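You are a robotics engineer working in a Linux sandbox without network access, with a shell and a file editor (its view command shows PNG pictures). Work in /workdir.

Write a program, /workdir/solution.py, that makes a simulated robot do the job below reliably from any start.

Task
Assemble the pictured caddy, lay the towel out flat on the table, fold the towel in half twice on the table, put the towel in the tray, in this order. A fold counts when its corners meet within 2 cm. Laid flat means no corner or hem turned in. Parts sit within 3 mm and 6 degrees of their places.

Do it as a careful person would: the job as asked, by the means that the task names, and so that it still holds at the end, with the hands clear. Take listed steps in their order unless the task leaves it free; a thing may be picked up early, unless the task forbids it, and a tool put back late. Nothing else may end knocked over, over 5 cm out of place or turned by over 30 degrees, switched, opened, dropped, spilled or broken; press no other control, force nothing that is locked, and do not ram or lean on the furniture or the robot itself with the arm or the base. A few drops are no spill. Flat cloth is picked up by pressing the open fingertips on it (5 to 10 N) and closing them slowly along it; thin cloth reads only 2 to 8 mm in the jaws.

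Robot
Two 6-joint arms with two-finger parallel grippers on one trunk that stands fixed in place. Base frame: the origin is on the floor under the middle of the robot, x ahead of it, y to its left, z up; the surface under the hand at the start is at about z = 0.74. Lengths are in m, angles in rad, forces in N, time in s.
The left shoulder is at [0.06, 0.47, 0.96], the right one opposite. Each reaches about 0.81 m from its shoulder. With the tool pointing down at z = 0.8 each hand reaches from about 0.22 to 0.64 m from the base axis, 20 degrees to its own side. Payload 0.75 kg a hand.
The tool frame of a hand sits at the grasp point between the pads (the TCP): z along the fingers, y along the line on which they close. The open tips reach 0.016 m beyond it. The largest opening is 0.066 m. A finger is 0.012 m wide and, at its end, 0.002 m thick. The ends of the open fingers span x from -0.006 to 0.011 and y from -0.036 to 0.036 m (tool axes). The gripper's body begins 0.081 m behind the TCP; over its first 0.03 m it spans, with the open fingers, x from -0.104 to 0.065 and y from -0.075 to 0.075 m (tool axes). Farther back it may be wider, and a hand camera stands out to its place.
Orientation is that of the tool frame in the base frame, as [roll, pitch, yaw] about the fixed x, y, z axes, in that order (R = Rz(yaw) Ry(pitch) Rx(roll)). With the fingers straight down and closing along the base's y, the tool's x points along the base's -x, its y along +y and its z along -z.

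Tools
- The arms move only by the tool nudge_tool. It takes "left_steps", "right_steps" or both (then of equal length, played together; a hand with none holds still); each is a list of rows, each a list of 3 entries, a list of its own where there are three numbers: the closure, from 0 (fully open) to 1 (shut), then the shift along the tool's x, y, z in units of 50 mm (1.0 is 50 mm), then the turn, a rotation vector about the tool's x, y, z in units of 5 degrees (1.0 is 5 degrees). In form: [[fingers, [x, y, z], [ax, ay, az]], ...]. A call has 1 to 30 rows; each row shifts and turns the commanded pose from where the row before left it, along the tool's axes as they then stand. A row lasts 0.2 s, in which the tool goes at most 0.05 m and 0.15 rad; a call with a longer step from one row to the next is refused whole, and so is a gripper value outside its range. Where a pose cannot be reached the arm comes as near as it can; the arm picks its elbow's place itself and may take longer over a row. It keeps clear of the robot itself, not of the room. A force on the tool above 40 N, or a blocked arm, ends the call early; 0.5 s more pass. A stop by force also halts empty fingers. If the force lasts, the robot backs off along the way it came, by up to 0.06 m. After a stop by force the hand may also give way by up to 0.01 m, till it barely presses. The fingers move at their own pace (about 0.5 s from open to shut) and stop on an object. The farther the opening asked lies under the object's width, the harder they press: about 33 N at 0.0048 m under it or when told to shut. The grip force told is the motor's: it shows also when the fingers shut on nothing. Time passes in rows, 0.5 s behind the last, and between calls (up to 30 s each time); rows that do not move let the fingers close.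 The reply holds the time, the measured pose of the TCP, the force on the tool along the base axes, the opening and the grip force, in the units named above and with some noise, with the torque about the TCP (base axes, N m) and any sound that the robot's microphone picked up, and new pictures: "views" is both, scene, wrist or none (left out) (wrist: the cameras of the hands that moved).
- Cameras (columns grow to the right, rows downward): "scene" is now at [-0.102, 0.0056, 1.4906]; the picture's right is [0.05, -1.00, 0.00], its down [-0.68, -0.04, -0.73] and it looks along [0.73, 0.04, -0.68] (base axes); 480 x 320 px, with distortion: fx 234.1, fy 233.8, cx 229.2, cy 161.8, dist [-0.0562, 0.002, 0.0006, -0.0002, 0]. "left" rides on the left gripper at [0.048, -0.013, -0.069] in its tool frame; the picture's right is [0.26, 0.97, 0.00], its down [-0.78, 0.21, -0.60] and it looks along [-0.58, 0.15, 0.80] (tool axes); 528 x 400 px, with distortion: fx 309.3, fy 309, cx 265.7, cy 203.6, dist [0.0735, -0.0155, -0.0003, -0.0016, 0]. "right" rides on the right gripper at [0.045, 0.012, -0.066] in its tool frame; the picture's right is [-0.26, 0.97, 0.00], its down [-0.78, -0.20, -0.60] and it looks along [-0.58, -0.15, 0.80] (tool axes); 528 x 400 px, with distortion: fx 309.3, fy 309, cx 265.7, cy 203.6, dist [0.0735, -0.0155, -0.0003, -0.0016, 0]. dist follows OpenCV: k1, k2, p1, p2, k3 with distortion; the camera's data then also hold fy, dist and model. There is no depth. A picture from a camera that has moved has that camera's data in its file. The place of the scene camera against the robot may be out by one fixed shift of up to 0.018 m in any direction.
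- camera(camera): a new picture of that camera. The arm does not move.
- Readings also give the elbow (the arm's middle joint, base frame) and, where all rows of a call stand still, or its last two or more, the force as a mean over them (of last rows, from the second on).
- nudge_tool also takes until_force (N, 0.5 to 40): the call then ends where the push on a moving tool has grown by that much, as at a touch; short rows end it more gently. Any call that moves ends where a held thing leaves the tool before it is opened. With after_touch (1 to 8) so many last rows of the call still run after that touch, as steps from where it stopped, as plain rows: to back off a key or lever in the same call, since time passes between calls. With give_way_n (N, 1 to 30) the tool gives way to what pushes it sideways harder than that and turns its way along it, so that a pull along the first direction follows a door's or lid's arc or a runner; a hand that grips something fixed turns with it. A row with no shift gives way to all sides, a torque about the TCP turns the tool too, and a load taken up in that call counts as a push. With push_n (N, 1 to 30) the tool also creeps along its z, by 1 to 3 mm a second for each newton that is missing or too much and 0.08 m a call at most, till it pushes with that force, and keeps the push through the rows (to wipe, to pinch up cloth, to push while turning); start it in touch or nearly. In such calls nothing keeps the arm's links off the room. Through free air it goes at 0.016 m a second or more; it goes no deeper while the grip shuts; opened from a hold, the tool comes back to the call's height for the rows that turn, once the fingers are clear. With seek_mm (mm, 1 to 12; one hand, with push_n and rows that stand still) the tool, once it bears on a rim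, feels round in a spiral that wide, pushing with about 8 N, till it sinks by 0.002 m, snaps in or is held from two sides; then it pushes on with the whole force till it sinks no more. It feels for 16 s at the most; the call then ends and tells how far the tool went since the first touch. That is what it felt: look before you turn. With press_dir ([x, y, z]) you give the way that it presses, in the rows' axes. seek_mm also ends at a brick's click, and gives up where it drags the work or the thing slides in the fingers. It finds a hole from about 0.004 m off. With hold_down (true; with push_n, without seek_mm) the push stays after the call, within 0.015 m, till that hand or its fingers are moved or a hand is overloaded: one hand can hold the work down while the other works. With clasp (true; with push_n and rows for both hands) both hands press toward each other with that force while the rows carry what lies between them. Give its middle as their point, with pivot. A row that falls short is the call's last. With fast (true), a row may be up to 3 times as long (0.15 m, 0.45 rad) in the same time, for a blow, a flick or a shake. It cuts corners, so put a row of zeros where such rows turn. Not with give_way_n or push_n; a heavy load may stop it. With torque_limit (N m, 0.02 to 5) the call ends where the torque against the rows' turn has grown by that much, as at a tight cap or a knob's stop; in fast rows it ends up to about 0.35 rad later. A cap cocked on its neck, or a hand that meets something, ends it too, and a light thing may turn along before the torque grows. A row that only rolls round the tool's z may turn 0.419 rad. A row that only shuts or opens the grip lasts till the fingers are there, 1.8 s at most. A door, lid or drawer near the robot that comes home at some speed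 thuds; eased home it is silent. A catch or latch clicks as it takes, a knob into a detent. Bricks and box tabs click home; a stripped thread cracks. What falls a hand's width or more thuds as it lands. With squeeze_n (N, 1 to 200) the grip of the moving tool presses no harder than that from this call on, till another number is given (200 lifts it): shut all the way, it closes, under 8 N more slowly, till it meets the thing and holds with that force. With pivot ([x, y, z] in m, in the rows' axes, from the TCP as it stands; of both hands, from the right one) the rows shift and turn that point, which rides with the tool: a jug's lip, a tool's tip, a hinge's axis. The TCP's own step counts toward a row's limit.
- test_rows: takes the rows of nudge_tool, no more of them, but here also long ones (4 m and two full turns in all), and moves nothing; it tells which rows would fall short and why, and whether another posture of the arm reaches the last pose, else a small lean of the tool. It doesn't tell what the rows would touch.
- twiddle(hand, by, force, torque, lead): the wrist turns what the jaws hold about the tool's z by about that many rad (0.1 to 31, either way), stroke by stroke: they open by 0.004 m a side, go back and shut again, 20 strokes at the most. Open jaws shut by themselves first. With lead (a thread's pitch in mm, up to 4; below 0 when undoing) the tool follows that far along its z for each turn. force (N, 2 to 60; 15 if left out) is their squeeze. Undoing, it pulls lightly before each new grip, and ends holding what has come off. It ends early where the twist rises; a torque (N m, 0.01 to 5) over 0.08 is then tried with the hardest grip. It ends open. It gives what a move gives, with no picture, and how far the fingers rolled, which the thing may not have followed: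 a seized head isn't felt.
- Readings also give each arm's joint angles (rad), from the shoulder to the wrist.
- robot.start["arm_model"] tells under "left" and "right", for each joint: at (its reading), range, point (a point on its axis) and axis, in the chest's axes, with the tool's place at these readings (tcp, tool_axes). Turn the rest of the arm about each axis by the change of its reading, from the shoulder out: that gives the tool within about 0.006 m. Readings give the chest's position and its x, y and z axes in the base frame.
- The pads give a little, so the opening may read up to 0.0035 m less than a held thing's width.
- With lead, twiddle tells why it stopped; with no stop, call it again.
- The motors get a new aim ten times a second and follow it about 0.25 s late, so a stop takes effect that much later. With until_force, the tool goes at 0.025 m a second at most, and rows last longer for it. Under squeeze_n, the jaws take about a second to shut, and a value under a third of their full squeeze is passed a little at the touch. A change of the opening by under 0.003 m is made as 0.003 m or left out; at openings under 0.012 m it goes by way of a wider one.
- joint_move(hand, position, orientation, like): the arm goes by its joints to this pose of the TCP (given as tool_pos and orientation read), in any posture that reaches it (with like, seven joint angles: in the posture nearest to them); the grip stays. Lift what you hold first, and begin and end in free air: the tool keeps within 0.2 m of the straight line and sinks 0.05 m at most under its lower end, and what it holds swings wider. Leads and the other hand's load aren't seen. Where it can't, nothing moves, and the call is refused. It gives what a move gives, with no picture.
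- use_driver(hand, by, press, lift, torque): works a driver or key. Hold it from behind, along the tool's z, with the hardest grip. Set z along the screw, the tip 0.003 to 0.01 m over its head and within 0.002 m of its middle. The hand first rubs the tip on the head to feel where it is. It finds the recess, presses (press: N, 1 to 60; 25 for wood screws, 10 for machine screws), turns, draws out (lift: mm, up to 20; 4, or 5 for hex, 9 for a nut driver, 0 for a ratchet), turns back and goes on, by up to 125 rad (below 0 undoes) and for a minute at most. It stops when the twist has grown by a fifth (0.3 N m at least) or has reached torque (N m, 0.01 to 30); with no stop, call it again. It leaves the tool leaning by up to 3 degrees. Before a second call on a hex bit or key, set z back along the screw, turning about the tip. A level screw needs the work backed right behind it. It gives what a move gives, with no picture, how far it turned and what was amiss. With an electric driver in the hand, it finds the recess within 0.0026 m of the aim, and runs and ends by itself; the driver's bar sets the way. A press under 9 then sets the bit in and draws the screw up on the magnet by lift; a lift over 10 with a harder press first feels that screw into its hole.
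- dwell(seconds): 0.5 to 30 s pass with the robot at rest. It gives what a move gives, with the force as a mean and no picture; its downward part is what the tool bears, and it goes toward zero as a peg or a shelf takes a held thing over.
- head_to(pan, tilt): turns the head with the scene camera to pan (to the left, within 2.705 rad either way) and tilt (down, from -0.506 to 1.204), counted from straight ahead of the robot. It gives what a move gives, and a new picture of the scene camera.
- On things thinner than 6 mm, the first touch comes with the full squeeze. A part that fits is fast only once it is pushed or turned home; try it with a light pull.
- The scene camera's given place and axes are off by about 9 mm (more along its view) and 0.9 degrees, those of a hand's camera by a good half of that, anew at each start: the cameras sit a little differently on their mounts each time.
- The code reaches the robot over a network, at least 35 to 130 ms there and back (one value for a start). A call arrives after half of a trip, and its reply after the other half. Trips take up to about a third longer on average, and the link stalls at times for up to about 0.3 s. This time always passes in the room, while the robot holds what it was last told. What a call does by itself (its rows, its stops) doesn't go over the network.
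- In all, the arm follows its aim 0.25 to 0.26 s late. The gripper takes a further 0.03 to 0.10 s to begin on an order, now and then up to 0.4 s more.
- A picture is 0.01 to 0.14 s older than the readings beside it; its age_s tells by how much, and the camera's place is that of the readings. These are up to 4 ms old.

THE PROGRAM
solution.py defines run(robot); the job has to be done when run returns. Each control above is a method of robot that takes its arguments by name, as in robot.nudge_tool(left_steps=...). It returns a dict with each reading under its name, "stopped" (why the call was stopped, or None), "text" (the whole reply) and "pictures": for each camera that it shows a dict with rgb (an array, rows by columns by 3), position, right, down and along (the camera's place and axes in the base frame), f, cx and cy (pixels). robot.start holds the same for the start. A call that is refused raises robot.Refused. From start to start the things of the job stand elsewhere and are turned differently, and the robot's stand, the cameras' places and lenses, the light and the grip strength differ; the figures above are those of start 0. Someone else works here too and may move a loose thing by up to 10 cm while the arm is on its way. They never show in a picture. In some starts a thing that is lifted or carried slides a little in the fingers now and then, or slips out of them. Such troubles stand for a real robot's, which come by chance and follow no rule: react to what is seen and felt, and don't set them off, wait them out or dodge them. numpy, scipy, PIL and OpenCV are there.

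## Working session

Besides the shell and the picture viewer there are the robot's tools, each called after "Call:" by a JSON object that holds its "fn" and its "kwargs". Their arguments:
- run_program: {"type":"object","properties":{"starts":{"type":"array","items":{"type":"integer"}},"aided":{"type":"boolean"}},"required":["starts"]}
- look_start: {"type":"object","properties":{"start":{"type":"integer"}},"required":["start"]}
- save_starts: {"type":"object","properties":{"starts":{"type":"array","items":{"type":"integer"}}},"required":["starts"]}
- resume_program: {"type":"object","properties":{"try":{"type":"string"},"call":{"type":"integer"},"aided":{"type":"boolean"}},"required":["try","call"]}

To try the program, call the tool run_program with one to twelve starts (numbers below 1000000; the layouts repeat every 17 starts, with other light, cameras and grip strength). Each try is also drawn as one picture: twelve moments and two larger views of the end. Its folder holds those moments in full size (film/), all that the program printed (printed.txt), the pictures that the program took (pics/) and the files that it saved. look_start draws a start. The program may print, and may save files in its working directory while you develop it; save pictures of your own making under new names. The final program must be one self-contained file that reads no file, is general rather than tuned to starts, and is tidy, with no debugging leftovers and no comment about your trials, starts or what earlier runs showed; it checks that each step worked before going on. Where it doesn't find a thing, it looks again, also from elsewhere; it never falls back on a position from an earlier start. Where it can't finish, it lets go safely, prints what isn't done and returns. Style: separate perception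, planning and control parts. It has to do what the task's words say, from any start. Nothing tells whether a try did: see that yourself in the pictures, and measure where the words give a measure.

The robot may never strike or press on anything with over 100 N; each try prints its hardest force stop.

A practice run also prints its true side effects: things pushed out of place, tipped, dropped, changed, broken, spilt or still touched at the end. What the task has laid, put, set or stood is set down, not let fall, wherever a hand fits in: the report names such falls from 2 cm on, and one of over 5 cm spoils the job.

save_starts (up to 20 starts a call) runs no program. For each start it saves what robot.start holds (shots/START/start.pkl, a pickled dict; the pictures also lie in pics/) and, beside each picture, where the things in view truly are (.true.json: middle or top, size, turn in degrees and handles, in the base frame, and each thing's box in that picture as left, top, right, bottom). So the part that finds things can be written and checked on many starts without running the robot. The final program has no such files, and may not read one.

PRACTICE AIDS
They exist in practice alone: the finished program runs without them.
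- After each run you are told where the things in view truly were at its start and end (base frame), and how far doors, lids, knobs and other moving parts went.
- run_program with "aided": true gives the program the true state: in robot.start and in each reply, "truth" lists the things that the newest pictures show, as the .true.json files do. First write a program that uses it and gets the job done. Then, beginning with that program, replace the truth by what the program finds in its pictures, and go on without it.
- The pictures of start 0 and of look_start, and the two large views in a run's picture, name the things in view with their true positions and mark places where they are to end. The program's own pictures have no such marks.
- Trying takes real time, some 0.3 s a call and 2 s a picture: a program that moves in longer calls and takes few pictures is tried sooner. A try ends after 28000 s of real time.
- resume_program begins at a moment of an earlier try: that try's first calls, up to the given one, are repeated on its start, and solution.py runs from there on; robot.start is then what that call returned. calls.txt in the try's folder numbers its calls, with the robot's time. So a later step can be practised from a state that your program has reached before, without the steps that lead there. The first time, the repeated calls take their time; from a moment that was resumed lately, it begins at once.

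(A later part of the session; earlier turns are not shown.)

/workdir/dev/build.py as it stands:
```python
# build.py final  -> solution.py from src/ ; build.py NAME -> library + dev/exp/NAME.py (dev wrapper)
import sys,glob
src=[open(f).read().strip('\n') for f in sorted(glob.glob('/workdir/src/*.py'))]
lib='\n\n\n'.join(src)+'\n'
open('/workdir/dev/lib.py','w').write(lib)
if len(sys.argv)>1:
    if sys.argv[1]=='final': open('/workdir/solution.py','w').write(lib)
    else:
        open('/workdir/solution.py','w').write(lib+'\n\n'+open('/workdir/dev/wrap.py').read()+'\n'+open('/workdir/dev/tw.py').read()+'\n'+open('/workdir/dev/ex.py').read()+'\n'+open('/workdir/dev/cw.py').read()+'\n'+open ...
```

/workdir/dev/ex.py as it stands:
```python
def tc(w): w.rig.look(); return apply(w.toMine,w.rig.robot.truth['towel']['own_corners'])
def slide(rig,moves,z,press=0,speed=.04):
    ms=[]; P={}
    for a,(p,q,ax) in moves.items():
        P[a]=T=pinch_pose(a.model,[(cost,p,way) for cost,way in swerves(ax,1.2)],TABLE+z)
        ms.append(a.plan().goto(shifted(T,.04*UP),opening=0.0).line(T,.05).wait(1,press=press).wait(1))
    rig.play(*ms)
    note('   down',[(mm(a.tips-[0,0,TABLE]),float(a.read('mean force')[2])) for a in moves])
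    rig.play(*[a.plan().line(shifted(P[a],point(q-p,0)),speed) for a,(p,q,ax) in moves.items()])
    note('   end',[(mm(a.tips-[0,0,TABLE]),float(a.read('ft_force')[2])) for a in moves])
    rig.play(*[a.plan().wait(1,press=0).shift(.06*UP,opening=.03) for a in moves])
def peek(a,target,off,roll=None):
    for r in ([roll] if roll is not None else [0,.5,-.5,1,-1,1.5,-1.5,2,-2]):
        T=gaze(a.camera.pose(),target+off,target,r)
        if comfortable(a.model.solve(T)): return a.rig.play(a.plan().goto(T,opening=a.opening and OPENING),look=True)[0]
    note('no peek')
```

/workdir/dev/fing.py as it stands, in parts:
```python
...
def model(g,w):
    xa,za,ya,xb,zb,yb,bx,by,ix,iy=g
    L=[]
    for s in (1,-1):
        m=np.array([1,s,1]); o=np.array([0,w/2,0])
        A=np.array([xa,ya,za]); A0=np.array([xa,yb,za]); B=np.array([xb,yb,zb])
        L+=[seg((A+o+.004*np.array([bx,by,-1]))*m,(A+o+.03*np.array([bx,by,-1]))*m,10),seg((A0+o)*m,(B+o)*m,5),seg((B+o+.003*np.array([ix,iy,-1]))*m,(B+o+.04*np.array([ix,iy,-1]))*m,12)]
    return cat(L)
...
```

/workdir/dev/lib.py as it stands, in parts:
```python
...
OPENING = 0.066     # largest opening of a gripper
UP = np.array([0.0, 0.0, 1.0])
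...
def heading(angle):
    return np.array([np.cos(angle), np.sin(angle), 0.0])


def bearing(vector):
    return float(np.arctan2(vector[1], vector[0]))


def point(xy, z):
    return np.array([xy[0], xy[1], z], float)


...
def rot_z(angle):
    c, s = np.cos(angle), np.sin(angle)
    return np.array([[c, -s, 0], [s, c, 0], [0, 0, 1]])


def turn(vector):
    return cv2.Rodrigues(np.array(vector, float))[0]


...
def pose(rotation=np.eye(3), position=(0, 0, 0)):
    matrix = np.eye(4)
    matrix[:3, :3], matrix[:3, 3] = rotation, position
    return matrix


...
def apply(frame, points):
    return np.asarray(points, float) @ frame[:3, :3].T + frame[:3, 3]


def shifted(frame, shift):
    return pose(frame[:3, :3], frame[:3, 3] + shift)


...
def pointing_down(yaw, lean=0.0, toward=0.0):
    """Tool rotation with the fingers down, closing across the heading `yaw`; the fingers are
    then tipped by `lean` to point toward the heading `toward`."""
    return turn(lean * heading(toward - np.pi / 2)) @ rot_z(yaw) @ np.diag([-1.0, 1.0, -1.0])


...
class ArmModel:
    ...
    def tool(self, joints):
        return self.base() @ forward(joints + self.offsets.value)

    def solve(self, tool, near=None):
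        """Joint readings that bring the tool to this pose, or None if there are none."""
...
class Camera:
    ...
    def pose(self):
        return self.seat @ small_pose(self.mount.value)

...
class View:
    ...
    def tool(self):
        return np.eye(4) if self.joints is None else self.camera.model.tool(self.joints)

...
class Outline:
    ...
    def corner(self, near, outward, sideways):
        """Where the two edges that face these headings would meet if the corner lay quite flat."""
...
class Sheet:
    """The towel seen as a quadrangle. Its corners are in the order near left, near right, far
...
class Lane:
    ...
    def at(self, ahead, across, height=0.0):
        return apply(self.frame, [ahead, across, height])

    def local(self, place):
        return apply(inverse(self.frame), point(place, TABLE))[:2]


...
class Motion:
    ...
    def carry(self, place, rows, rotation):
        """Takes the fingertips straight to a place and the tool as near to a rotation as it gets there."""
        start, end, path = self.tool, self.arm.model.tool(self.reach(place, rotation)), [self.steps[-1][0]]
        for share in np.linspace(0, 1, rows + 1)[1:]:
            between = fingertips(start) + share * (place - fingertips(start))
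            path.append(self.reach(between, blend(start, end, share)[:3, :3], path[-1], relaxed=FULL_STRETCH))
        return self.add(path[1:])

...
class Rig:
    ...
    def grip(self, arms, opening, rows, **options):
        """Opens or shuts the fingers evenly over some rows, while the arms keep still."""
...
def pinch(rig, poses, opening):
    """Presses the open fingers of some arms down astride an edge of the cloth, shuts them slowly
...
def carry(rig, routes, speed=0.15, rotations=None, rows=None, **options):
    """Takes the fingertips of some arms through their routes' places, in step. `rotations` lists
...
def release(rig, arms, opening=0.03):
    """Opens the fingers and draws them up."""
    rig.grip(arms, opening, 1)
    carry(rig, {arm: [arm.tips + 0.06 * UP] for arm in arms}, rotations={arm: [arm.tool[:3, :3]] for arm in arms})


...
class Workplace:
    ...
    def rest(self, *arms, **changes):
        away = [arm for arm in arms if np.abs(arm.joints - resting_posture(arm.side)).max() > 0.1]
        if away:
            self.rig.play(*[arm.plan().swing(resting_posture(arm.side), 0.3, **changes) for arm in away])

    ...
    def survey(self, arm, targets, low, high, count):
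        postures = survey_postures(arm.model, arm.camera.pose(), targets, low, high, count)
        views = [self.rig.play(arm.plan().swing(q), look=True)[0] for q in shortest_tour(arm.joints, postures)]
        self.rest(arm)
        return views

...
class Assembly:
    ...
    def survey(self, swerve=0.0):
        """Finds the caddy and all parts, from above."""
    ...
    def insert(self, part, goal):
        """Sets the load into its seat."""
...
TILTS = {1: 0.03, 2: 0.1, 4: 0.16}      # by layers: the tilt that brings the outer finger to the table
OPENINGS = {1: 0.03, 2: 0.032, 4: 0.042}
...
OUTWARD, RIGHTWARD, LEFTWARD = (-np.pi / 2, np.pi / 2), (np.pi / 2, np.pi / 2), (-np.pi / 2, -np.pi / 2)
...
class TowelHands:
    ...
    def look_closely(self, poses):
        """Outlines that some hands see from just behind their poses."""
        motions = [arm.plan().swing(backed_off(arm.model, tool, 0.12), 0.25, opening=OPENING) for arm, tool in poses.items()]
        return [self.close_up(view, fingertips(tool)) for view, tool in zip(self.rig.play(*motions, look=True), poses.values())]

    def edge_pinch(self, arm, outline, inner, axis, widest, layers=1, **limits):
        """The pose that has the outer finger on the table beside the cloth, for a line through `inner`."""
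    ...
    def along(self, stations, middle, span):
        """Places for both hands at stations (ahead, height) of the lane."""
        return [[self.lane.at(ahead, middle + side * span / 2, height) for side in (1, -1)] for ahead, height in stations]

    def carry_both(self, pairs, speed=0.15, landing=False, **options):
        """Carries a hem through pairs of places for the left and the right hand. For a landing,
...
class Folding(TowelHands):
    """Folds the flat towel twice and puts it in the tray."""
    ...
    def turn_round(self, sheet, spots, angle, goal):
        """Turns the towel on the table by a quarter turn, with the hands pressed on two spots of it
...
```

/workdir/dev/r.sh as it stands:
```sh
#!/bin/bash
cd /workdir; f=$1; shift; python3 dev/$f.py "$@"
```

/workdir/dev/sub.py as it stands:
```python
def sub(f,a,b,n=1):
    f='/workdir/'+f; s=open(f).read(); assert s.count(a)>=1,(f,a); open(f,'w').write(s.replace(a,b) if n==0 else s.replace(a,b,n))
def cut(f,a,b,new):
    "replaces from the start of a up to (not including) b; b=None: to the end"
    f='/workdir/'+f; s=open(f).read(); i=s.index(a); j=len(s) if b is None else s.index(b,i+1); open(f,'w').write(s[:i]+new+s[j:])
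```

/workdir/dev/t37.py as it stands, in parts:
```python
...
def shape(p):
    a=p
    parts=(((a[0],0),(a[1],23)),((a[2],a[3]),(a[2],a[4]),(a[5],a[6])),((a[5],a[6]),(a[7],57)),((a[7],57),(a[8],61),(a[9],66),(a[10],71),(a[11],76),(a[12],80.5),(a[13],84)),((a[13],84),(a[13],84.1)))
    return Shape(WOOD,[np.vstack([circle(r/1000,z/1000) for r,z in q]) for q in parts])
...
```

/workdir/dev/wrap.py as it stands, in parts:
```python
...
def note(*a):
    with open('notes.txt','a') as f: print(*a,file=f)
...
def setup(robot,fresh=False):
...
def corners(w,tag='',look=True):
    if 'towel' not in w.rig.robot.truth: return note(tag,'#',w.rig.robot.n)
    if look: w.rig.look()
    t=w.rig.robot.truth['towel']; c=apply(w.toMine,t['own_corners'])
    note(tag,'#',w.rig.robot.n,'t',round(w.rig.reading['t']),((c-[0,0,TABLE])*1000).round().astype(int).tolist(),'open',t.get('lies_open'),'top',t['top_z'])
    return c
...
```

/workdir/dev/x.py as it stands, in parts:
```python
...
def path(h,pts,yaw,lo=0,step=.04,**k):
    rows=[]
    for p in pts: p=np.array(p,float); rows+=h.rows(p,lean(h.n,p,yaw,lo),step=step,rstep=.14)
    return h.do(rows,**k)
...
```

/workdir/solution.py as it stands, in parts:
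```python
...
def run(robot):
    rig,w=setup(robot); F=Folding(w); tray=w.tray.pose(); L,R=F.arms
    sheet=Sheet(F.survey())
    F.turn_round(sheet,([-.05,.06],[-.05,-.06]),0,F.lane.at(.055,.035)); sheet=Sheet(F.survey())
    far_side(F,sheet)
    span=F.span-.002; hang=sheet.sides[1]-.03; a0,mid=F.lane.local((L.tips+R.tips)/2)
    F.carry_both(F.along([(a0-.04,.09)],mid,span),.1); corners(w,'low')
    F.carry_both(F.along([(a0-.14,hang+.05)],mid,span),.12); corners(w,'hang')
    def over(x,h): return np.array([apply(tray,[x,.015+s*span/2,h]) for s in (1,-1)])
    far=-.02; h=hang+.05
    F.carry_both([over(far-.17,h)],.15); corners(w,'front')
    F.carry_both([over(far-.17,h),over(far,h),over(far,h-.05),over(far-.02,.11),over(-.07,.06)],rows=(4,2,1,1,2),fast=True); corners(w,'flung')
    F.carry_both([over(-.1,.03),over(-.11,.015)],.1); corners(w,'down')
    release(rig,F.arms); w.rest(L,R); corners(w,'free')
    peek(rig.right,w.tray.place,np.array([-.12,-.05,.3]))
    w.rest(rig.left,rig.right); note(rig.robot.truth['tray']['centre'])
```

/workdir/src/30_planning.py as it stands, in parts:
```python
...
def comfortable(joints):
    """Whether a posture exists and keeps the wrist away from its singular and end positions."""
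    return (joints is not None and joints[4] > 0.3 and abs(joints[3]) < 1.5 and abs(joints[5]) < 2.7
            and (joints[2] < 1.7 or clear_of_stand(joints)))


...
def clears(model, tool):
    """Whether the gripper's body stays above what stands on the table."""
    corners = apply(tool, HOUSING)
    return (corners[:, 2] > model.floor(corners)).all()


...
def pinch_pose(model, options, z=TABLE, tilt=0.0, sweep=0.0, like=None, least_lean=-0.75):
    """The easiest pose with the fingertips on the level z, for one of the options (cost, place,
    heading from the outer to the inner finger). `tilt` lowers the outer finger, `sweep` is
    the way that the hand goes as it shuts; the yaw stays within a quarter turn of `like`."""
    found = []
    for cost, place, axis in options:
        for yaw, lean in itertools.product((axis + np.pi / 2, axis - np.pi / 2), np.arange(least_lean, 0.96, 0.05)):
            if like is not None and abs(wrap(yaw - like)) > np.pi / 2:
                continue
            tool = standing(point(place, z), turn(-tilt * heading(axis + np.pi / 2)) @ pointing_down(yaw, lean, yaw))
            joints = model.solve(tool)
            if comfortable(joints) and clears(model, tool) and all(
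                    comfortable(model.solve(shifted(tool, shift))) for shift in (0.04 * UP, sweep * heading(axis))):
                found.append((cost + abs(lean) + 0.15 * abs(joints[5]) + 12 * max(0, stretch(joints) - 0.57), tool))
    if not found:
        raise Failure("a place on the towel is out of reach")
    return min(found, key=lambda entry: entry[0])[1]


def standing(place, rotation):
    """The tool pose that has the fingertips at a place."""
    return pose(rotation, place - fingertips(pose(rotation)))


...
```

View /workdir/view/a.png

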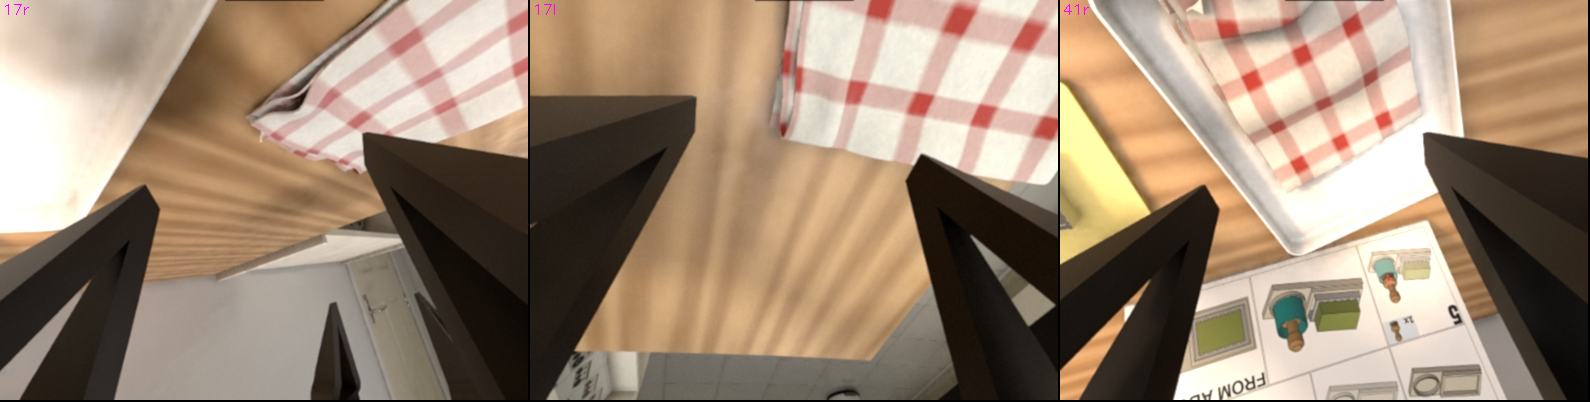

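```bash
cd /workdir; python3 - <<'E'
import cv2,numpy as np
im=cv2.imread('runs/041_start1/film.png'); print(im.shape)
a=cv2.imread('runs/041_start1/film/11_560s.png'); print(a.shape)
h=im.shape[0]; cv2.imwrite('view/a.png',im[int(h*.55):])
E
```

```text
(1000, 1280, 3)
(400, 640, 3)
```

View /workdir/view/a.png

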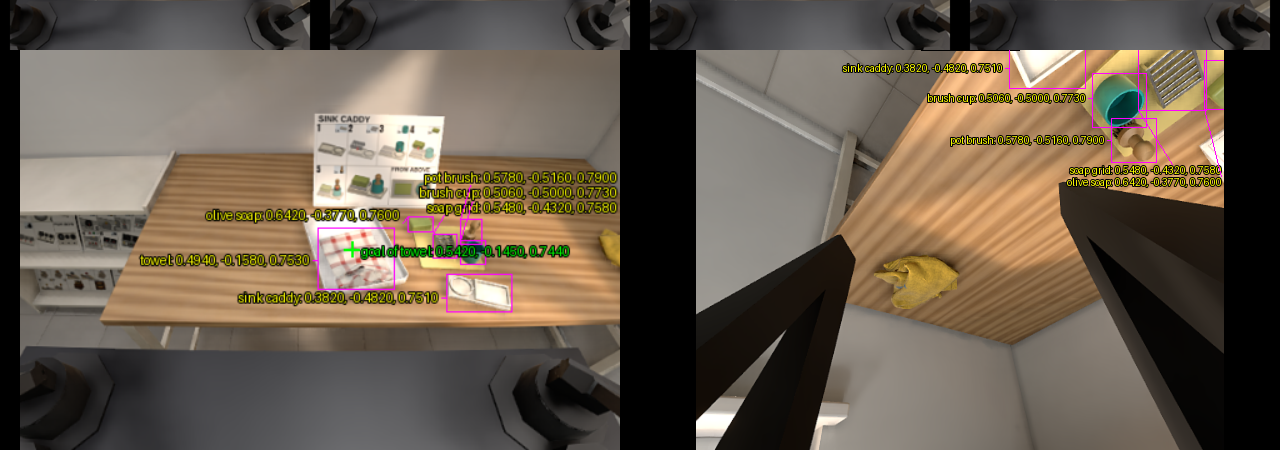

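```bash
cd /workdir
cp dev/exp/w5.py dev/exp/w5a.py; cat > dev/exp/w5.py <<'E'
TILTS[4]=.1; OPENINGS[4]=.045
def near_side(F,sheet):
    L,R=F.arms; yaw=sheet.yaw; corners={L:sheet.corners[0],R:sheet.corners[1]}; outlines=dict.fromkeys(F.arms,sheet.outline); inward={L:yaw-np.pi/2,R:yaw+np.pi/2}; F.facing=RIGHTWARD
    def grasp(arm):
        if arm is L: return F.edge_pinch(arm,outlines[arm],corners[arm]+(.02*heading(yaw)+.017*heading(inward[arm]))[:2],yaw,.3,2,like=yaw-np.pi/2,least_lean=.6)
        return F.edge_pinch(arm,outlines[arm],corners[arm]+(.027*heading(yaw)+.02*heading(inward[arm]))[:2],yaw+1.3,.2,4,like=yaw+np.pi)
    outlines.update(zip(F.arms,F.look_closely({a:grasp(a) for a in F.arms})))
    for a in F.arms: corners[a]=outlines[a].corner(corners[a],yaw+np.pi,inward[a]+np.pi)
    for a in (R,): pinch(F.rig,{a:grasp(a)},OPENINGS[4])
    pinch(F.rig,{L:grasp(L)},OPENINGS[2])
@guarded
def run(robot):
    rig,w=setup(robot); F=Folding(w); tray=w.tray.pose(); L,R=F.arms
    sheet=Sheet(F.survey())
    near_side(F,sheet); F.facing=LEFTWARD
    span=F.span-.002; hang=sheet.sides[1]-.02; a0,mid=F.lane.local((L.tips+R.tips)/2)
    def go(pairs,speed=.12):
        ys=[bearing(a-b)-np.pi/2 for a,b in pairs]
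        carry(rig,dict(zip(F.arms,zip(*pairs))),speed,{L:[pointing_down(y-np.pi/2,.6,y-np.pi/2) for y in ys],R:[pointing_down(y+2.0) for y in ys]})
    go(F.along([(a0+.03,.09)],mid,span),.1); corners(w,'low')
    go(F.along([(a0+.1,hang+.05)],mid,span),.12); corners(w,'hang')
    def over(x,h): return np.array([apply(tray,[x,s*span/2,h]) for s in (1,-1)])
    go([over(-.2,hang+.05)],.12); corners(w,'front')
    e=.095
    go([over(-.19,hang+.02),over(-.08,hang-.02),over(0,.14)],.1); corners(w,'drape')
    go([over(e-.02,.06),over(e,.02)],.1); corners(w,'down')
    release(rig,F.arms); w.rest(L,R); corners(w,'free')
    peek(rig.right,w.tray.place-[.06,0,0],np.array([-.08,-.05,.25]))
    w.rest(rig.left,rig.right); note(rig.robot.truth['tray']['centre'])
E
python3 dev/build.py w5
```

```text
(no output)
```

Call:
{"fn": "resume_program", "kwargs": {"try": "032_start1", "call": 187, "aided": true}}

```text
start 1: the program ran to its end; ended at 520 s after 28 calls; force stops 0; side effects: tea towel is still touched; picture: runs/042_start1/film.png
truly, at the start (base frame, m): sink caddy middle [0.382, -0.482, 0.751], turned 73.0 degrees; soap grid middle [0.548, -0.432, 0.758], turned -6.0 degrees; brush cup middle [0.506, -0.5, 0.773], turned -93.0 degrees; olive soap middle [0.642, -0.377, 0.76], turned 99.0 degrees; pot brush middle [0.578, -0.516, 0.79], turned 177.0 degrees; towel middle [0.515, 0.301, 0.762], its own corners [[0.542, 0.238, 0.745], [0.424, 0.237, 0.741], [0.56, 0.283, 0.781], [0.676, 0.394, 0.741]], 25% lying open; table top [0.695, -0.36, 0.74], turned 90.0 degrees; towel tray top [0.542, -0.145, 0.744], turned -77.0 degrees; tray middle [0.542, -0.145, 0.754], turned -77.0 degrees; yellow soap board middle [0.556, -0.445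, 0.744], turned -93.0 degrees
truly, at the end (base frame, m): sink caddy middle [0.382, -0.482, 0.751], turned 73.0 degrees; soap grid middle [0.548, -0.432, 0.758], turned -6.0 degrees; brush cup middle [0.506, -0.5, 0.773], turned -93.0 degrees; olive soap middle [0.642, -0.377, 0.76], turned 99.0 degrees; pot brush middle [0.578, -0.516, 0.79], turned 177.0 degrees; towel middle [0.514, -0.169, 0.805], its own corners [[0.528, -0.267, 0.756], [0.48, -0.248, 0.745], [0.443, -0.286, 0.767], [0.421, -0.248, 0.754]], 19% lying open; table top [0.695, -0.36, 0.74], turned 90.0 degrees; towel tray top [0.542, -0.145, 0.744], turned -77.0 degrees; tray middle [0.542, -0.145, 0.754], turned -77.0 degrees; caddy leaflet middle [0.837, -0.243, 0.873], turned -91.0 degrees; yellow soap board middle [0.556, -0.445, 0.744], turned -93.0 degrees
EXC Failure('the left arm cannot reach [ 0.62 -0.07  0.76]')
```

```bash
cd /workdir; cat runs/042_start1/notes.txt | cut -c1-260; dev/r.sh t16 042_start1 3 300 1.2 4
```

```text
survey # 2 t 471 [[563, 49, 8], [571, 67, 11], [556, 45, 7], [564, 49, 1]] open 0.25 top 0.768
  sheet [177, 236, 171, 240] yaw 0 flaw 7 blunt [4, 4, 6, 6] ang [97, 88, 95, 93] area 0.27
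  pinch # 13 r at [353, 53] axis -100 lean 15 w 0.0039 corner 2 [192, -36, -10] [] moved [2, -22]
  pinch # 20 l at [339, 192] axis -9 lean 35 w 0.0031 corner 1 [208, -128, -1] [] moved [-4, 13]
low # 22 t 509 [[547, 41, 6], [556, 60, 12], [541, 40, 6], [548, 43, 1]] open 0.2 top 0.858
hang # 24 t 512 [[466, 23, 89], [468, 54, 65], [454, 22, 64], [441, 48, 48]] open 0.08 top 1.03
front # 26 t 516 [[393, -306, 103], [384, -275, 73], [384, -306, 72], [358, -277, 53]] open 0.08 top 1.034
drape # 28 t 520 [[526, -266, 16], [478, -247, 5], [441, -285, 27], [419, -246, 14]] open 0.19 top 0.913
Traceback (most recent call last):
  File "solution.py", line 2491, in run
    try: fn(Log(robot))
         ~~^^^^^^^^^^^^
  File "solution.py", line 2619, in run
    go([over(e-.02,.06),over(e,.02)],.1); corners(w,'down')
    ~~^^^^^^^^^^^^^^^^^^^^^^^^^^^^^^^^^^
  File "solution.py", line 2612, in go
    carry(rig,dict(zip(F.arms,zip(*pairs))),speed,{L:[pointing_down(y-np.pi/2,.6,y-np.pi/2) for y in ys],R:[pointing_down(y+2.0) for y in ys]})
    ~~~~~^^^^^^^^^^^^^^^^^^^^^^^^^^^^^^^^^^^^^^^^^^^^^^^^^^^^^^^^^^^^^^^^^^^^^^^^^^^^^^^^^^^^^^^^^^^^^^^^^^^^^^^^^^^^^^^^^^^^^^^^^^^^^^^^^^^^^^
  File "solution.py", line 1743, in carry
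    seconds = max(max(length(place - fingertips(motion.tool)) / speed, motion.turn_to(place, rotation) / 0.7)
  File "solution.py", line 1743, in <genexpr>
    seconds = max(max(length(place - fingertips(motion.tool)) / speed, motion.turn_to(place, rotation) / 0.7)
                                                                       ~~~~~~~~~~~~~~^^^^^^^^^^^^^^^^^
  File "solution.py", line 1504, in turn_to
    return separation(self.tool, self.arm.model.tool(self.reach(place, rotation)))[1]
                                                     ~~~~~~~~~~^^^^^^^^^^^^^^^^^
  File "solution.py", line 1499, in reach
    raise Failure(f"the {self.arm.side} arm cannot reach {place.round(2)}")
<run_path>.Failure: the left arm cannot reach [ 0.62 -0.07  0.76]

wall 211 cpu 1
```

View /workdir/view/a.png

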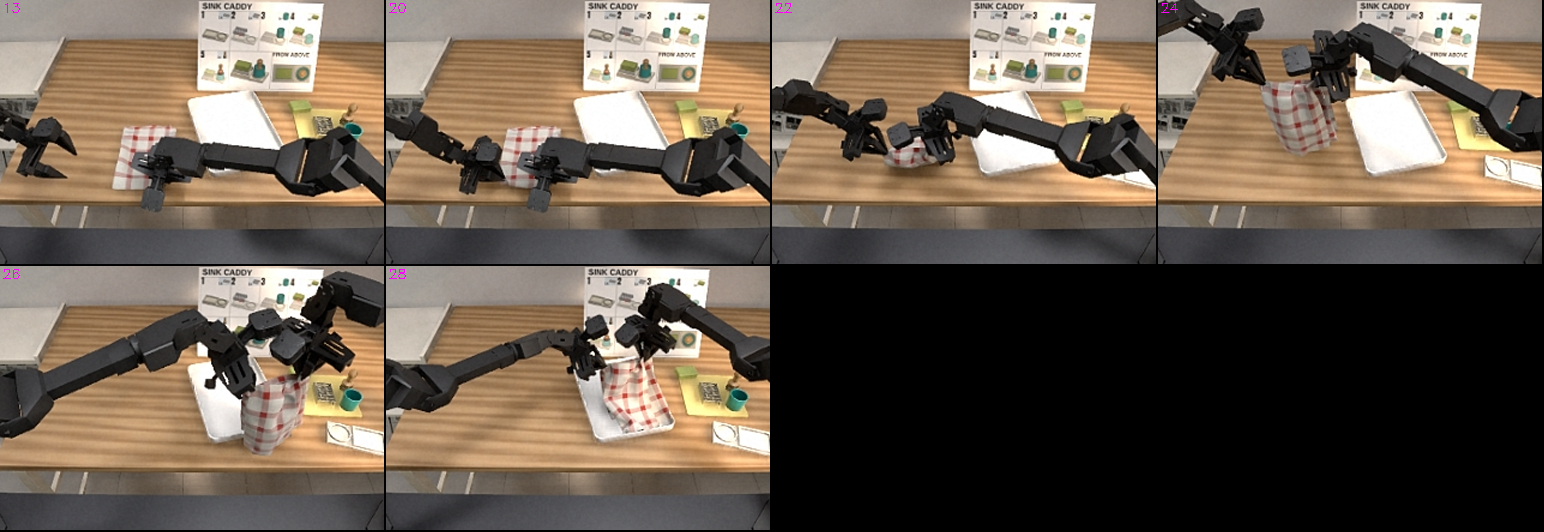

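```bash
cd /workdir
cp dev/exp/w5a.py dev/exp/w5.py; python3 - <<'E'
import sys; sys.path.insert(0,'dev')
from sub import *
sub('dev/exp/w5.py',"TILTS[4]=.1; OPENINGS[4]=.045","TILTS[4]=.14; OPENINGS[4]=.032")
sub('dev/exp/w5.py',"    F.turn_round(sheet,([-.05,.06],[-.05,-.06]),0,F.lane.at(.055,.035)); sheet=Sheet(F.survey())\n","")
sub('dev/exp/w5.py',"hang=sheet.sides[1]-.03","hang=.215")
sub('dev/exp/w5.py',"over(-.1,.03),over(-.11,.015)],.1)","over(-.09,.03),over(-.1,.012)],.1)")
sub('dev/exp/w5.py',"    release(rig,F.arms); w.rest","""    rig.grip(F.arms,.014,2); corners(w,'open')
    carry(rig,{a:[a.tips-.025*tray[:3,0]] for a in F.arms},.05,{a:[a.tool[:3,:3]] for a in F.arms}); corners(w,'wiped')
    release(rig,F.arms,.014); w.rest""")
sub('dev/exp/w5.py',"    peek(rig.right,w.tray.place,np.array([-.12,-.05,.3]))","    rig.grip([R],OPENING,1); peek(rig.right,w.tray.place-[.1,0,0],np.array([-.08,-.05,.2]))")
E
python3 dev/build.py w5
```

```text
(no output)
```

Call:
{"fn": "resume_program", "kwargs": {"try": "041_start1", "call": 203, "aided": true}}

```text
start 1: the program ran to its end; ended at 521 s after 9 calls; force stops 0; side effects: tea towel is still touched; picture: runs/043_start1/film.png
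truly, at the start (base frame, m): sink caddy middle [0.382, -0.482, 0.751], turned 73.0 degrees; soap grid middle [0.548, -0.432, 0.758], turned -6.0 degrees; brush cup middle [0.506, -0.5, 0.773], turned -93.0 degrees; olive soap middle [0.642, -0.377, 0.76], turned 99.0 degrees; pot brush middle [0.578, -0.516, 0.79], turned 177.0 degrees; towel middle [0.515, 0.301, 0.762], its own corners [[0.542, 0.238, 0.745], [0.424, 0.237, 0.741], [0.56, 0.283, 0.781], [0.676, 0.394, 0.741]], 25% lying open; table top [0.695, -0.36, 0.74], turned 90.0 degrees; towel tray top [0.542, -0.145, 0.744], turned -77.0 degrees; tray middle [0.542, -0.145, 0.754], turned -77.0 degrees; yellow soap board middle [0.556, -0.445, 0.744], turned -93.0 degrees
truly, at the end (base frame, m): sink caddy middle [0.382, -0.482, 0.751], turned 73.0 degrees; soap grid middle [0.548, -0.432, 0.758], turned -6.0 degrees; olive soap middle [0.642, -0.377, 0.76], turned 99.0 degrees; pot brush middle [0.578, -0.516, 0.79], turned 177.0 degrees; towel middle [0.404, 0.122, 0.744], its own corners [[0.514, 0.042, 0.747], [0.521, 0.06, 0.751], [0.508, 0.038, 0.743], [0.517, 0.043, 0.741]], 26% lying open; table top [0.695, -0.36, 0.74], turned 90.0 degrees; towel tray top [0.542, -0.145, 0.744], turned -77.0 degrees; tray middle [0.542, -0.145, 0.754], turned -77.0 degrees; caddy leaflet middle [0.837, -0.243, 0.873], turned -91.0 degrees
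EXC Failure('the right arm cannot reach [0.51 0.06 0.76]')
```

```bash
cd /workdir; cat runs/043_start1/notes.txt | cut -c1-260; dev/r.sh t48 043_start1 3 99; cp view/a.png view/b.png; dev/r.sh t16 043_start1 3 300 1.2 4
```

```text
survey # 2 t 505 [[514, 45, 8], [522, 63, 12], [508, 41, 6], [517, 45, 1]] open 0.26 top 0.762
  sheet [176, 227, 169, 222] yaw 0 flaw 6 blunt [1, 1, 6, 5] ang [92, 86, 96, 98] area 0.25
Traceback (most recent call last):
  File "solution.py", line 2491, in run
    try: fn(Log(robot))
         ~~^^^^^^^^^^^^
  File "solution.py", line 2607, in run
    far_side(F,sheet)
    ~~~~~~~~^^^^^^^^^
  File "solution.py", line 2602, in far_side
    pinch(F.rig,{a:grasp(a) for a in F.arms},OPENINGS[4])
    ~~~~~^^^^^^^^^^^^^^^^^^^^^^^^^^^^^^^^^^^^^^^^^^^^^^^^
  File "solution.py", line 2527, in new
    r=old(*a,**k); fn(r,*a,**k); return r
  File "solution.py", line 1726, in pinch
    if sweeps := [sweeping(arm, tool, opening, presses[arm]) for arm, tool in poses.items() if arm.width > 0.012]:
                  ~~~~~~~~^^^^^^^^^^^^^^^^^^^^^^^^^^^^^^^^^^
  File "solution.py", line 1715, in sweeping
    motion.line(pose(rotation, pivot - rotation @ [0, side * gap / 2, FINGER_TIP]), rows=1, opening=gap)
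    ~~~~~~~~~~~^^^^^^^^^^^^^^^^^^^^^^^^^^^^^^^^^^^^^^^^^^^^^^^^^^^^^^^^^^^^^^^^^^^^^^^^^^^^^^^^^^^^^^^^^
  File "solution.py", line 1481, in line
    raise Failure(f"the {self.arm.side} arm cannot reach {target[:3, 3].round(2)}")
<run_path>.Failure: the right arm cannot reach [0.51 0.06 0.76]

wall 32 cpu 1Traceback (most recent call last):
  File "/workdir/dev/t16.py", line 10, in <module>
    tile(ims,int(sys.argv[5]) if len(sys.argv)>5 else 5)
    ~~~~^^^^^^^^^^^^^^^^^^^^^^^^^^^^^^^^^^^^^^^^^^^^^^^^
  File "/workdir/dev/d.py", line 74, in tile
    H=max(i.shape[0] for i in ims); W=max(i.shape[1] for i in ims); ims=[np.pad(i,((0,H-i.shape[0]+2),(0,W-i.shape[1]+2),(0,0))) for i in ims]
ValueError: max() iterable argument is empty
```

View /workdir/view/b.png

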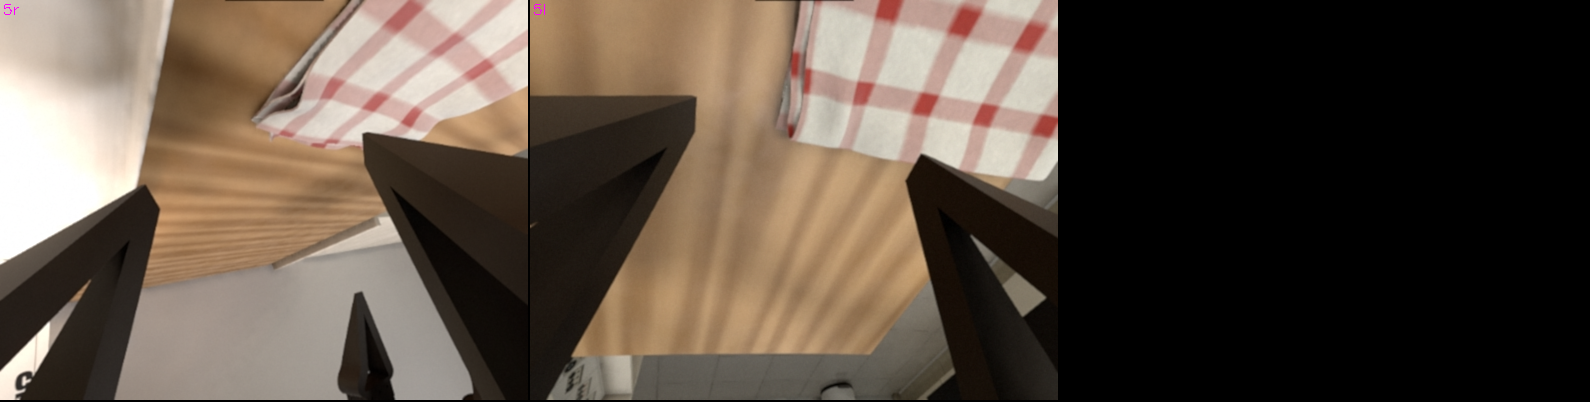

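```bash
cd /workdir; python3 - <<'E'
import sys; sys.path.insert(0,'dev')
from sub import *
sub('src/30_planning.py','''            tool = standing(point(place, z), turn(-tilt * heading(axis + np.pi / 2)) @ pointing_down(yaw, lean, yaw))
            joints = model.solve(tool)
            if comfortable(joints) and clears(model, tool) and all(
                    comfortable(model.solve(shifted(tool, shift))) for shift in (0.04 * UP, sweep * heading(axis))):
''','''            tipping = turn(-tilt * heading(axis + np.pi / 2))
            tool = standing(point(place, z), tipping @ pointing_down(yaw, lean, yaw))
            joints, shut = model.solve(tool), standing(point(place, z) + sweep * heading(axis), tipping @ tool[:3, :3])
            if comfortable(joints) and clears(model, tool) and all(
                    comfortable(model.solve(each)) for each in (shifted(tool, 0.04 * UP), shut, shifted(shut, -sweep * heading(axis)))):
''')
E
python3 dev/build.py w5
```

```text
(no output)
```

Call:
{"fn": "resume_program", "kwargs": {"try": "041_start1", "call": 203, "aided": true}}

```text
start 1: the program ran to its end; ended at 572 s after 35 calls; force stops 0; side effects: none; picture: runs/044_start1/film.png
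truly, at the start (base frame, m): sink caddy middle [0.382, -0.482, 0.751], turned 73.0 degrees; soap grid middle [0.548, -0.432, 0.758], turned -6.0 degrees; brush cup middle [0.506, -0.5, 0.773], turned -93.0 degrees; olive soap middle [0.642, -0.377, 0.76], turned 99.0 degrees; pot brush middle [0.578, -0.516, 0.79], turned 177.0 degrees; towel middle [0.515, 0.301, 0.762], its own corners [[0.542, 0.238, 0.745], [0.424, 0.237, 0.741], [0.56, 0.283, 0.781], [0.676, 0.394, 0.741]], 25% lying open; table top [0.695, -0.36, 0.74], turned 90.0 degrees; towel tray top [0.542, -0.145, 0.744], turned -77.0 degrees; tray middle [0.542, -0.145, 0.754], turned -77.0 degrees; yellow soap board middle [0.556, -0.445, 0.744], turned -93.0 degrees
truly, at the end (base frame, m): sink caddy middle [0.382, -0.482, 0.751], turned 73.0 degrees; soap grid middle [0.548, -0.432, 0.758], turned -6.0 degrees; brush cup middle [0.506, -0.5, 0.773], turned -93.0 degrees; olive soap middle [0.642, -0.377, 0.76], turned 99.0 degrees; pot brush middle [0.578, -0.516, 0.79], turned 177.0 degrees; towel middle [0.52, -0.134, 0.759], its own corners [[0.419, -0.244, 0.75], [0.423, -0.21, 0.747], [0.493, -0.052, 0.745], [0.49, -0.073, 0.745]], 24% lying open; table top [0.695, -0.36, 0.74], turned 90.0 degrees; towel tray top [0.542, -0.145, 0.744], turned -77.0 degrees
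```

```bash
cd /workdir; cat runs/044_start1/notes.txt | cut -c1-260; dev/r.sh t48 044_start1 9 99; cp view/a.png view/b.png; dev/r.sh t16 044_start1 3 300 1.2 4
```

```text
survey # 2 t 505 [[514, 45, 8], [522, 63, 12], [508, 41, 6], [517, 45, 1]] open 0.26 top 0.762
  sheet [175, 226, 169, 220] yaw 0 flaw 5 blunt [1, 1, 6, 6] ang [91, 86, 97, 94] area 0.25
  pinch # 13 l at [511, 197] axis -180 lean 8 w 0.0047 corner 1 [9, -127, 6] [] moved [1, 17]
  pinch # 13 r at [513, 61] axis 142 lean 38 w 0.0023 corner 1 [6, 3, 9] [[-7, -13, 13], [2, -22, -9], [14, -16, -3]] moved [-1, 16]
low # 15 t 529 [[456, 52, 100], [458, 73, 96], [502, 88, 11], [501, 93, 7]] open 0.21 top 0.84
hang # 17 t 532 [[356, 56, 278], [359, 77, 273], [375, 225, 172], [355, 206, 142]] open 0.11 top 1.018
front # 19 t 536 [[368, -247, 281], [365, -226, 276], [337, -74, 167], [321, -94, 149]] open 0.09 top 1.024
flung # 21 t 539 [[485, -220, 77], [481, -199, 72], [493, -50, 5], [489, -73, 5]] open 0.19 top 0.817
down # 23 t 542 [[456, -228, 31], [453, -206, 26], [493, -51, 5], [489, -72, 5]] open 0.21 top 0.801
open # 25 t 548 [[453, -235, 35], [446, -206, 31], [492, -51, 5], [489, -72, 5]] open 0.22 top 0.803
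wiped # 27 t 550 [[428, -236, 30], [424, -205, 15], [492, -51, 5], [489, -72, 5]] open 0.24 top 0.803
free # 32 t 561 [[417, -242, 10], [421, -208, 7], [492, -51, 5], [489, -72, 5]] open 0.24 top 0.803
[0.542, -0.145, 0.754]
wall 168 cpu 2
```

View /workdir/view/b.png

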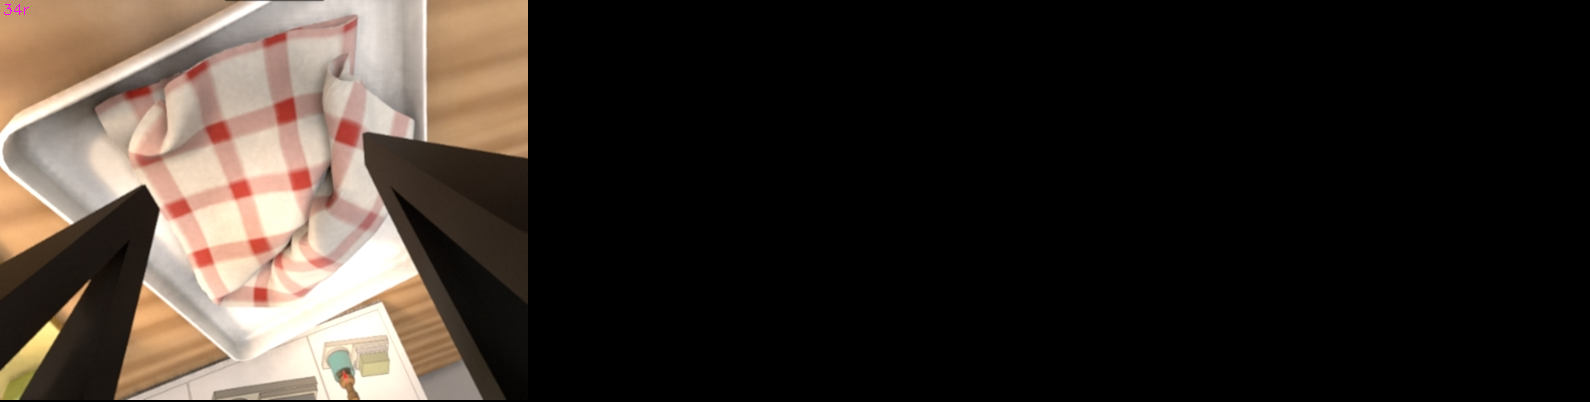

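```bash
cd /workdir
cat > dev/exp/w5.py <<'E'
TILTS[4]=.14; OPENINGS[4]=.032
def near_side(F,sheet):
    L,R=F.arms; yaw=sheet.yaw; corners={L:sheet.corners[0],R:sheet.corners[1]}; outlines=dict.fromkeys(F.arms,sheet.outline); inward={L:yaw-np.pi/2,R:yaw+np.pi/2}; F.facing=RIGHTWARD
    def grasp(arm):
        return F.edge_pinch(arm,outlines[arm],corners[arm]+(.02*heading(yaw)+(.022 if arm is L else .017)*heading(inward[arm]))[:2],yaw,.3,4,like=yaw+np.pi/2)
    outlines.update(zip(F.arms,F.look_closely({a:grasp(a) for a in F.arms}))) if 0 else None
    for a in (R,L):
        outlines[a],=F.look_closely({a:grasp(a)})
        corners[a]=outlines[a].corner(corners[a],yaw+np.pi,inward[a]+np.pi)
        pinch(F.rig,{a:grasp(a)},OPENINGS[4])
        if a is R: carry(F.rig,{R:[R.tips]},rotations={R:[pointing_down(yaw+np.pi/2,.65,yaw+np.pi/2)]})
@guarded
def run(robot):
    rig,w=setup(robot); F=Folding(w); tray=w.tray.pose(); L,R=F.arms
    sheet=Sheet(F.survey())
    for goal in (F.lane.at(.06,.08),F.lane.at(.21,.04)):
        c=F.lane.at(.12,.14) if goal[0]<.4 else F.lane.at(.15,.1)
        F.turn_round(sheet,([.06,.06],[-.06,-.06]),np.pi/2,c+rot_z(F.lane.yaw)@[.06,-.06,0]); sheet=Sheet(F.survey())
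    near_side(F,sheet)
    span=F.span-.002; hang=.215; a0,mid=F.lane.local((L.tips+R.tips)/2)
    F.carry_both(F.along([(a0+.03,.09)],mid,span),.1); corners(w,'low')
    F.carry_both(F.along([(a0+.1,hang+.05)],mid,span),.12); corners(w,'hang')
    def over(x,h): return np.array([apply(tray,[x,.015+s*span/2,h]) for s in (1,-1)])
    far=-.02; h=hang+.05
    F.carry_both([over(far-.17,h)],.15); corners(w,'front')
    F.carry_both([over(far-.17,h),over(far,h),over(far,h-.05),over(far-.02,.11),over(-.07,.06)],rows=(4,2,1,1,2),fast=True); corners(w,'flung')
    F.carry_both([over(-.09,.03),over(-.1,.012)],.1); corners(w,'down')
    rig.grip(F.arms,.014,2); corners(w,'open')
    carry(rig,{a:[a.tips-.025*tray[:3,0]] for a in F.arms},.05,{a:[a.tool[:3,:3]] for a in F.arms}); corners(w,'wiped')
    release(rig,F.arms,.014); w.rest(L,R); corners(w,'free')
    rig.grip([R],OPENING,1); peek(rig.right,w.tray.place-[.1,0,0],np.array([-.08,-.05,.2]))
    w.rest(rig.left,rig.right); note(rig.robot.truth['tray']['centre'])
E
python3 dev/build.py w5
```

```text
(no output)
```

Call:
{"fn": "resume_program", "kwargs": {"try": "032_start1", "call": 187, "aided": true}}

```text
start 1: the program ran to its end; ended at 536 s after 27 calls; force stops 0; side effects: none; picture: runs/045_start1/film.png
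truly, at the start (base frame, m): sink caddy middle [0.382, -0.482, 0.751], turned 73.0 degrees; soap grid middle [0.548, -0.432, 0.758], turned -6.0 degrees; brush cup middle [0.506, -0.5, 0.773], turned -93.0 degrees; olive soap middle [0.642, -0.377, 0.76], turned 99.0 degrees; pot brush middle [0.578, -0.516, 0.79], turned 177.0 degrees; towel middle [0.515, 0.301, 0.762], its own corners [[0.542, 0.238, 0.745], [0.424, 0.237, 0.741], [0.56, 0.283, 0.781], [0.676, 0.394, 0.741]], 25% lying open; table top [0.695, -0.36, 0.74], turned 90.0 degrees; towel tray top [0.542, -0.145, 0.744], turned -77.0 degrees; tray middle [0.542, -0.145, 0.754], turned -77.0 degrees; yellow soap board middle [0.556, -0.445, 0.744], turned -93.0 degrees
truly, at the end (base frame, m): sink caddy middle [0.382, -0.482, 0.751], turned 73.0 degrees; soap grid middle [0.548, -0.432, 0.758], turned -6.0 degrees; brush cup middle [0.506, -0.5, 0.773], turned -93.0 degrees; olive soap middle [0.642, -0.377, 0.76], turned 99.0 degrees; pot brush middle [0.578, -0.516, 0.79], turned 177.0 degrees; towel middle [0.424, 0.131, 0.745], its own corners [[0.345, 0.239, 0.749], [0.336, 0.231, 0.75], [0.36, 0.244, 0.745], [0.352, 0.245, 0.741]], 26% lying open; table top [0.695, -0.36, 0.74], turned 90.0 degrees; towel tray top [0.542, -0.145, 0.744], turned -77.0 degrees
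EXC Failure('a place on the towel is out of reach')
```

```bash
cd /workdir; cat runs/045_start1/notes.txt | cut -c1-260; dev/r.sh t48 045_start1 9 99 3 .8; cp view/a.png view/b.png; dev/r.sh t16 045_start1 3 300 1 5; python3 - <<'E'
import cv2,numpy as np
a,b=cv2.imread('view/a.png'),cv2.imread('view/b.png'); w=max(a.shape[1],b.shape[1])
cv2.imwrite('view/a.png',np.vstack([np.pad(i,((0,0),(0,w-i.shape[1]),(0,0))) for i in (a,b)]))
E
```

```text
survey # 2 t 471 [[563, 49, 8], [571, 67, 11], [556, 45, 7], [564, 49, 1]] open 0.25 top 0.768
  sheet [177, 236, 171, 240] yaw 0 flaw 7 blunt [4, 4, 6, 6] ang [97, 88, 95, 93] area 0.27
survey # 15 t 503 [[506, 278, 9], [491, 287, 12], [512, 270, 7], [509, 278, 1]] open 0.26 top 0.768
  sheet [233, 179, 242, 174] yaw -3 flaw 6 blunt [6, 1, 5, 6] ang [92, 102, 91, 102] area 0.27
survey # 27 t 536 [[345, 241, 9], [336, 233, 10], [360, 246, 5], [352, 247, 1]] open 0.26 top 0.761
  sheet [181, 224, 176, 238] yaw -16 flaw 15 blunt [6, 6, 5, 7] ang [102, 101, 93, 78] area 0.27
Traceback (most recent call last):
  File "solution.py", line 2492, in run
    try: fn(Log(robot))
         ~~^^^^^^^^^^^^
  File "solution.py", line 2613, in run
    near_side(F,sheet)
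    ~~~~~~~~~^^^^^^^^^
  File "solution.py", line 2602, in near_side
    outlines[a],=F.look_closely({a:grasp(a)})
                                   ~~~~~^^^
  File "solution.py", line 2599, in grasp
    return F.edge_pinch(arm,outlines[arm],corners[arm]+(.02*heading(yaw)+(.022 if arm is L else .017)*heading(inward[arm]))[:2],yaw,.3,4,like=yaw+np.pi/2)
           ~~~~~~~~~~~~^^^^^^^^^^^^^^^^^^^^^^^^^^^^^^^^^^^^^^^^^^^^^^^^^^^^^^^^^^^^^^^^^^^^^^^^^^^^^^^^^^^^^^^^^^^^^^^^^^^^^^^^^^^^^^^^^^^^^^^^^^^^^^^^^^^
  File "solution.py", line 2166, in edge_pinch
    return pinch_pose(arm.model, options, TABLE + 0.0005 * layers, TILTS[layers], OPENINGS[layers] / 2 + 0.008, **limits)
  File "solution.py", line 1215, in pinch_pose
    raise Failure("a place on the towel is out of reach")
<run_path>.Failure: a place on the towel is out of reach

wall 149 cpu 1Traceback (most recent call last):
  File "/workdir/dev/t48.py", line 8, in <module>
    tile(ims,int(sys.argv[4]) if len(sys.argv)>4 else 3)
    ~~~~^^^^^^^^^^^^^^^^^^^^^^^^^^^^^^^^^^^^^^^^^^^^^^^^
  File "/workdir/dev/d.py", line 74, in tile
    H=max(i.shape[0] for i in ims); W=max(i.shape[1] for i in ims); ims=[np.pad(i,((0,H-i.shape[0]+2),(0,W-i.shape[1]+2),(0,0))) for i in ims]
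ValueError: max() iterable argument is empty
```

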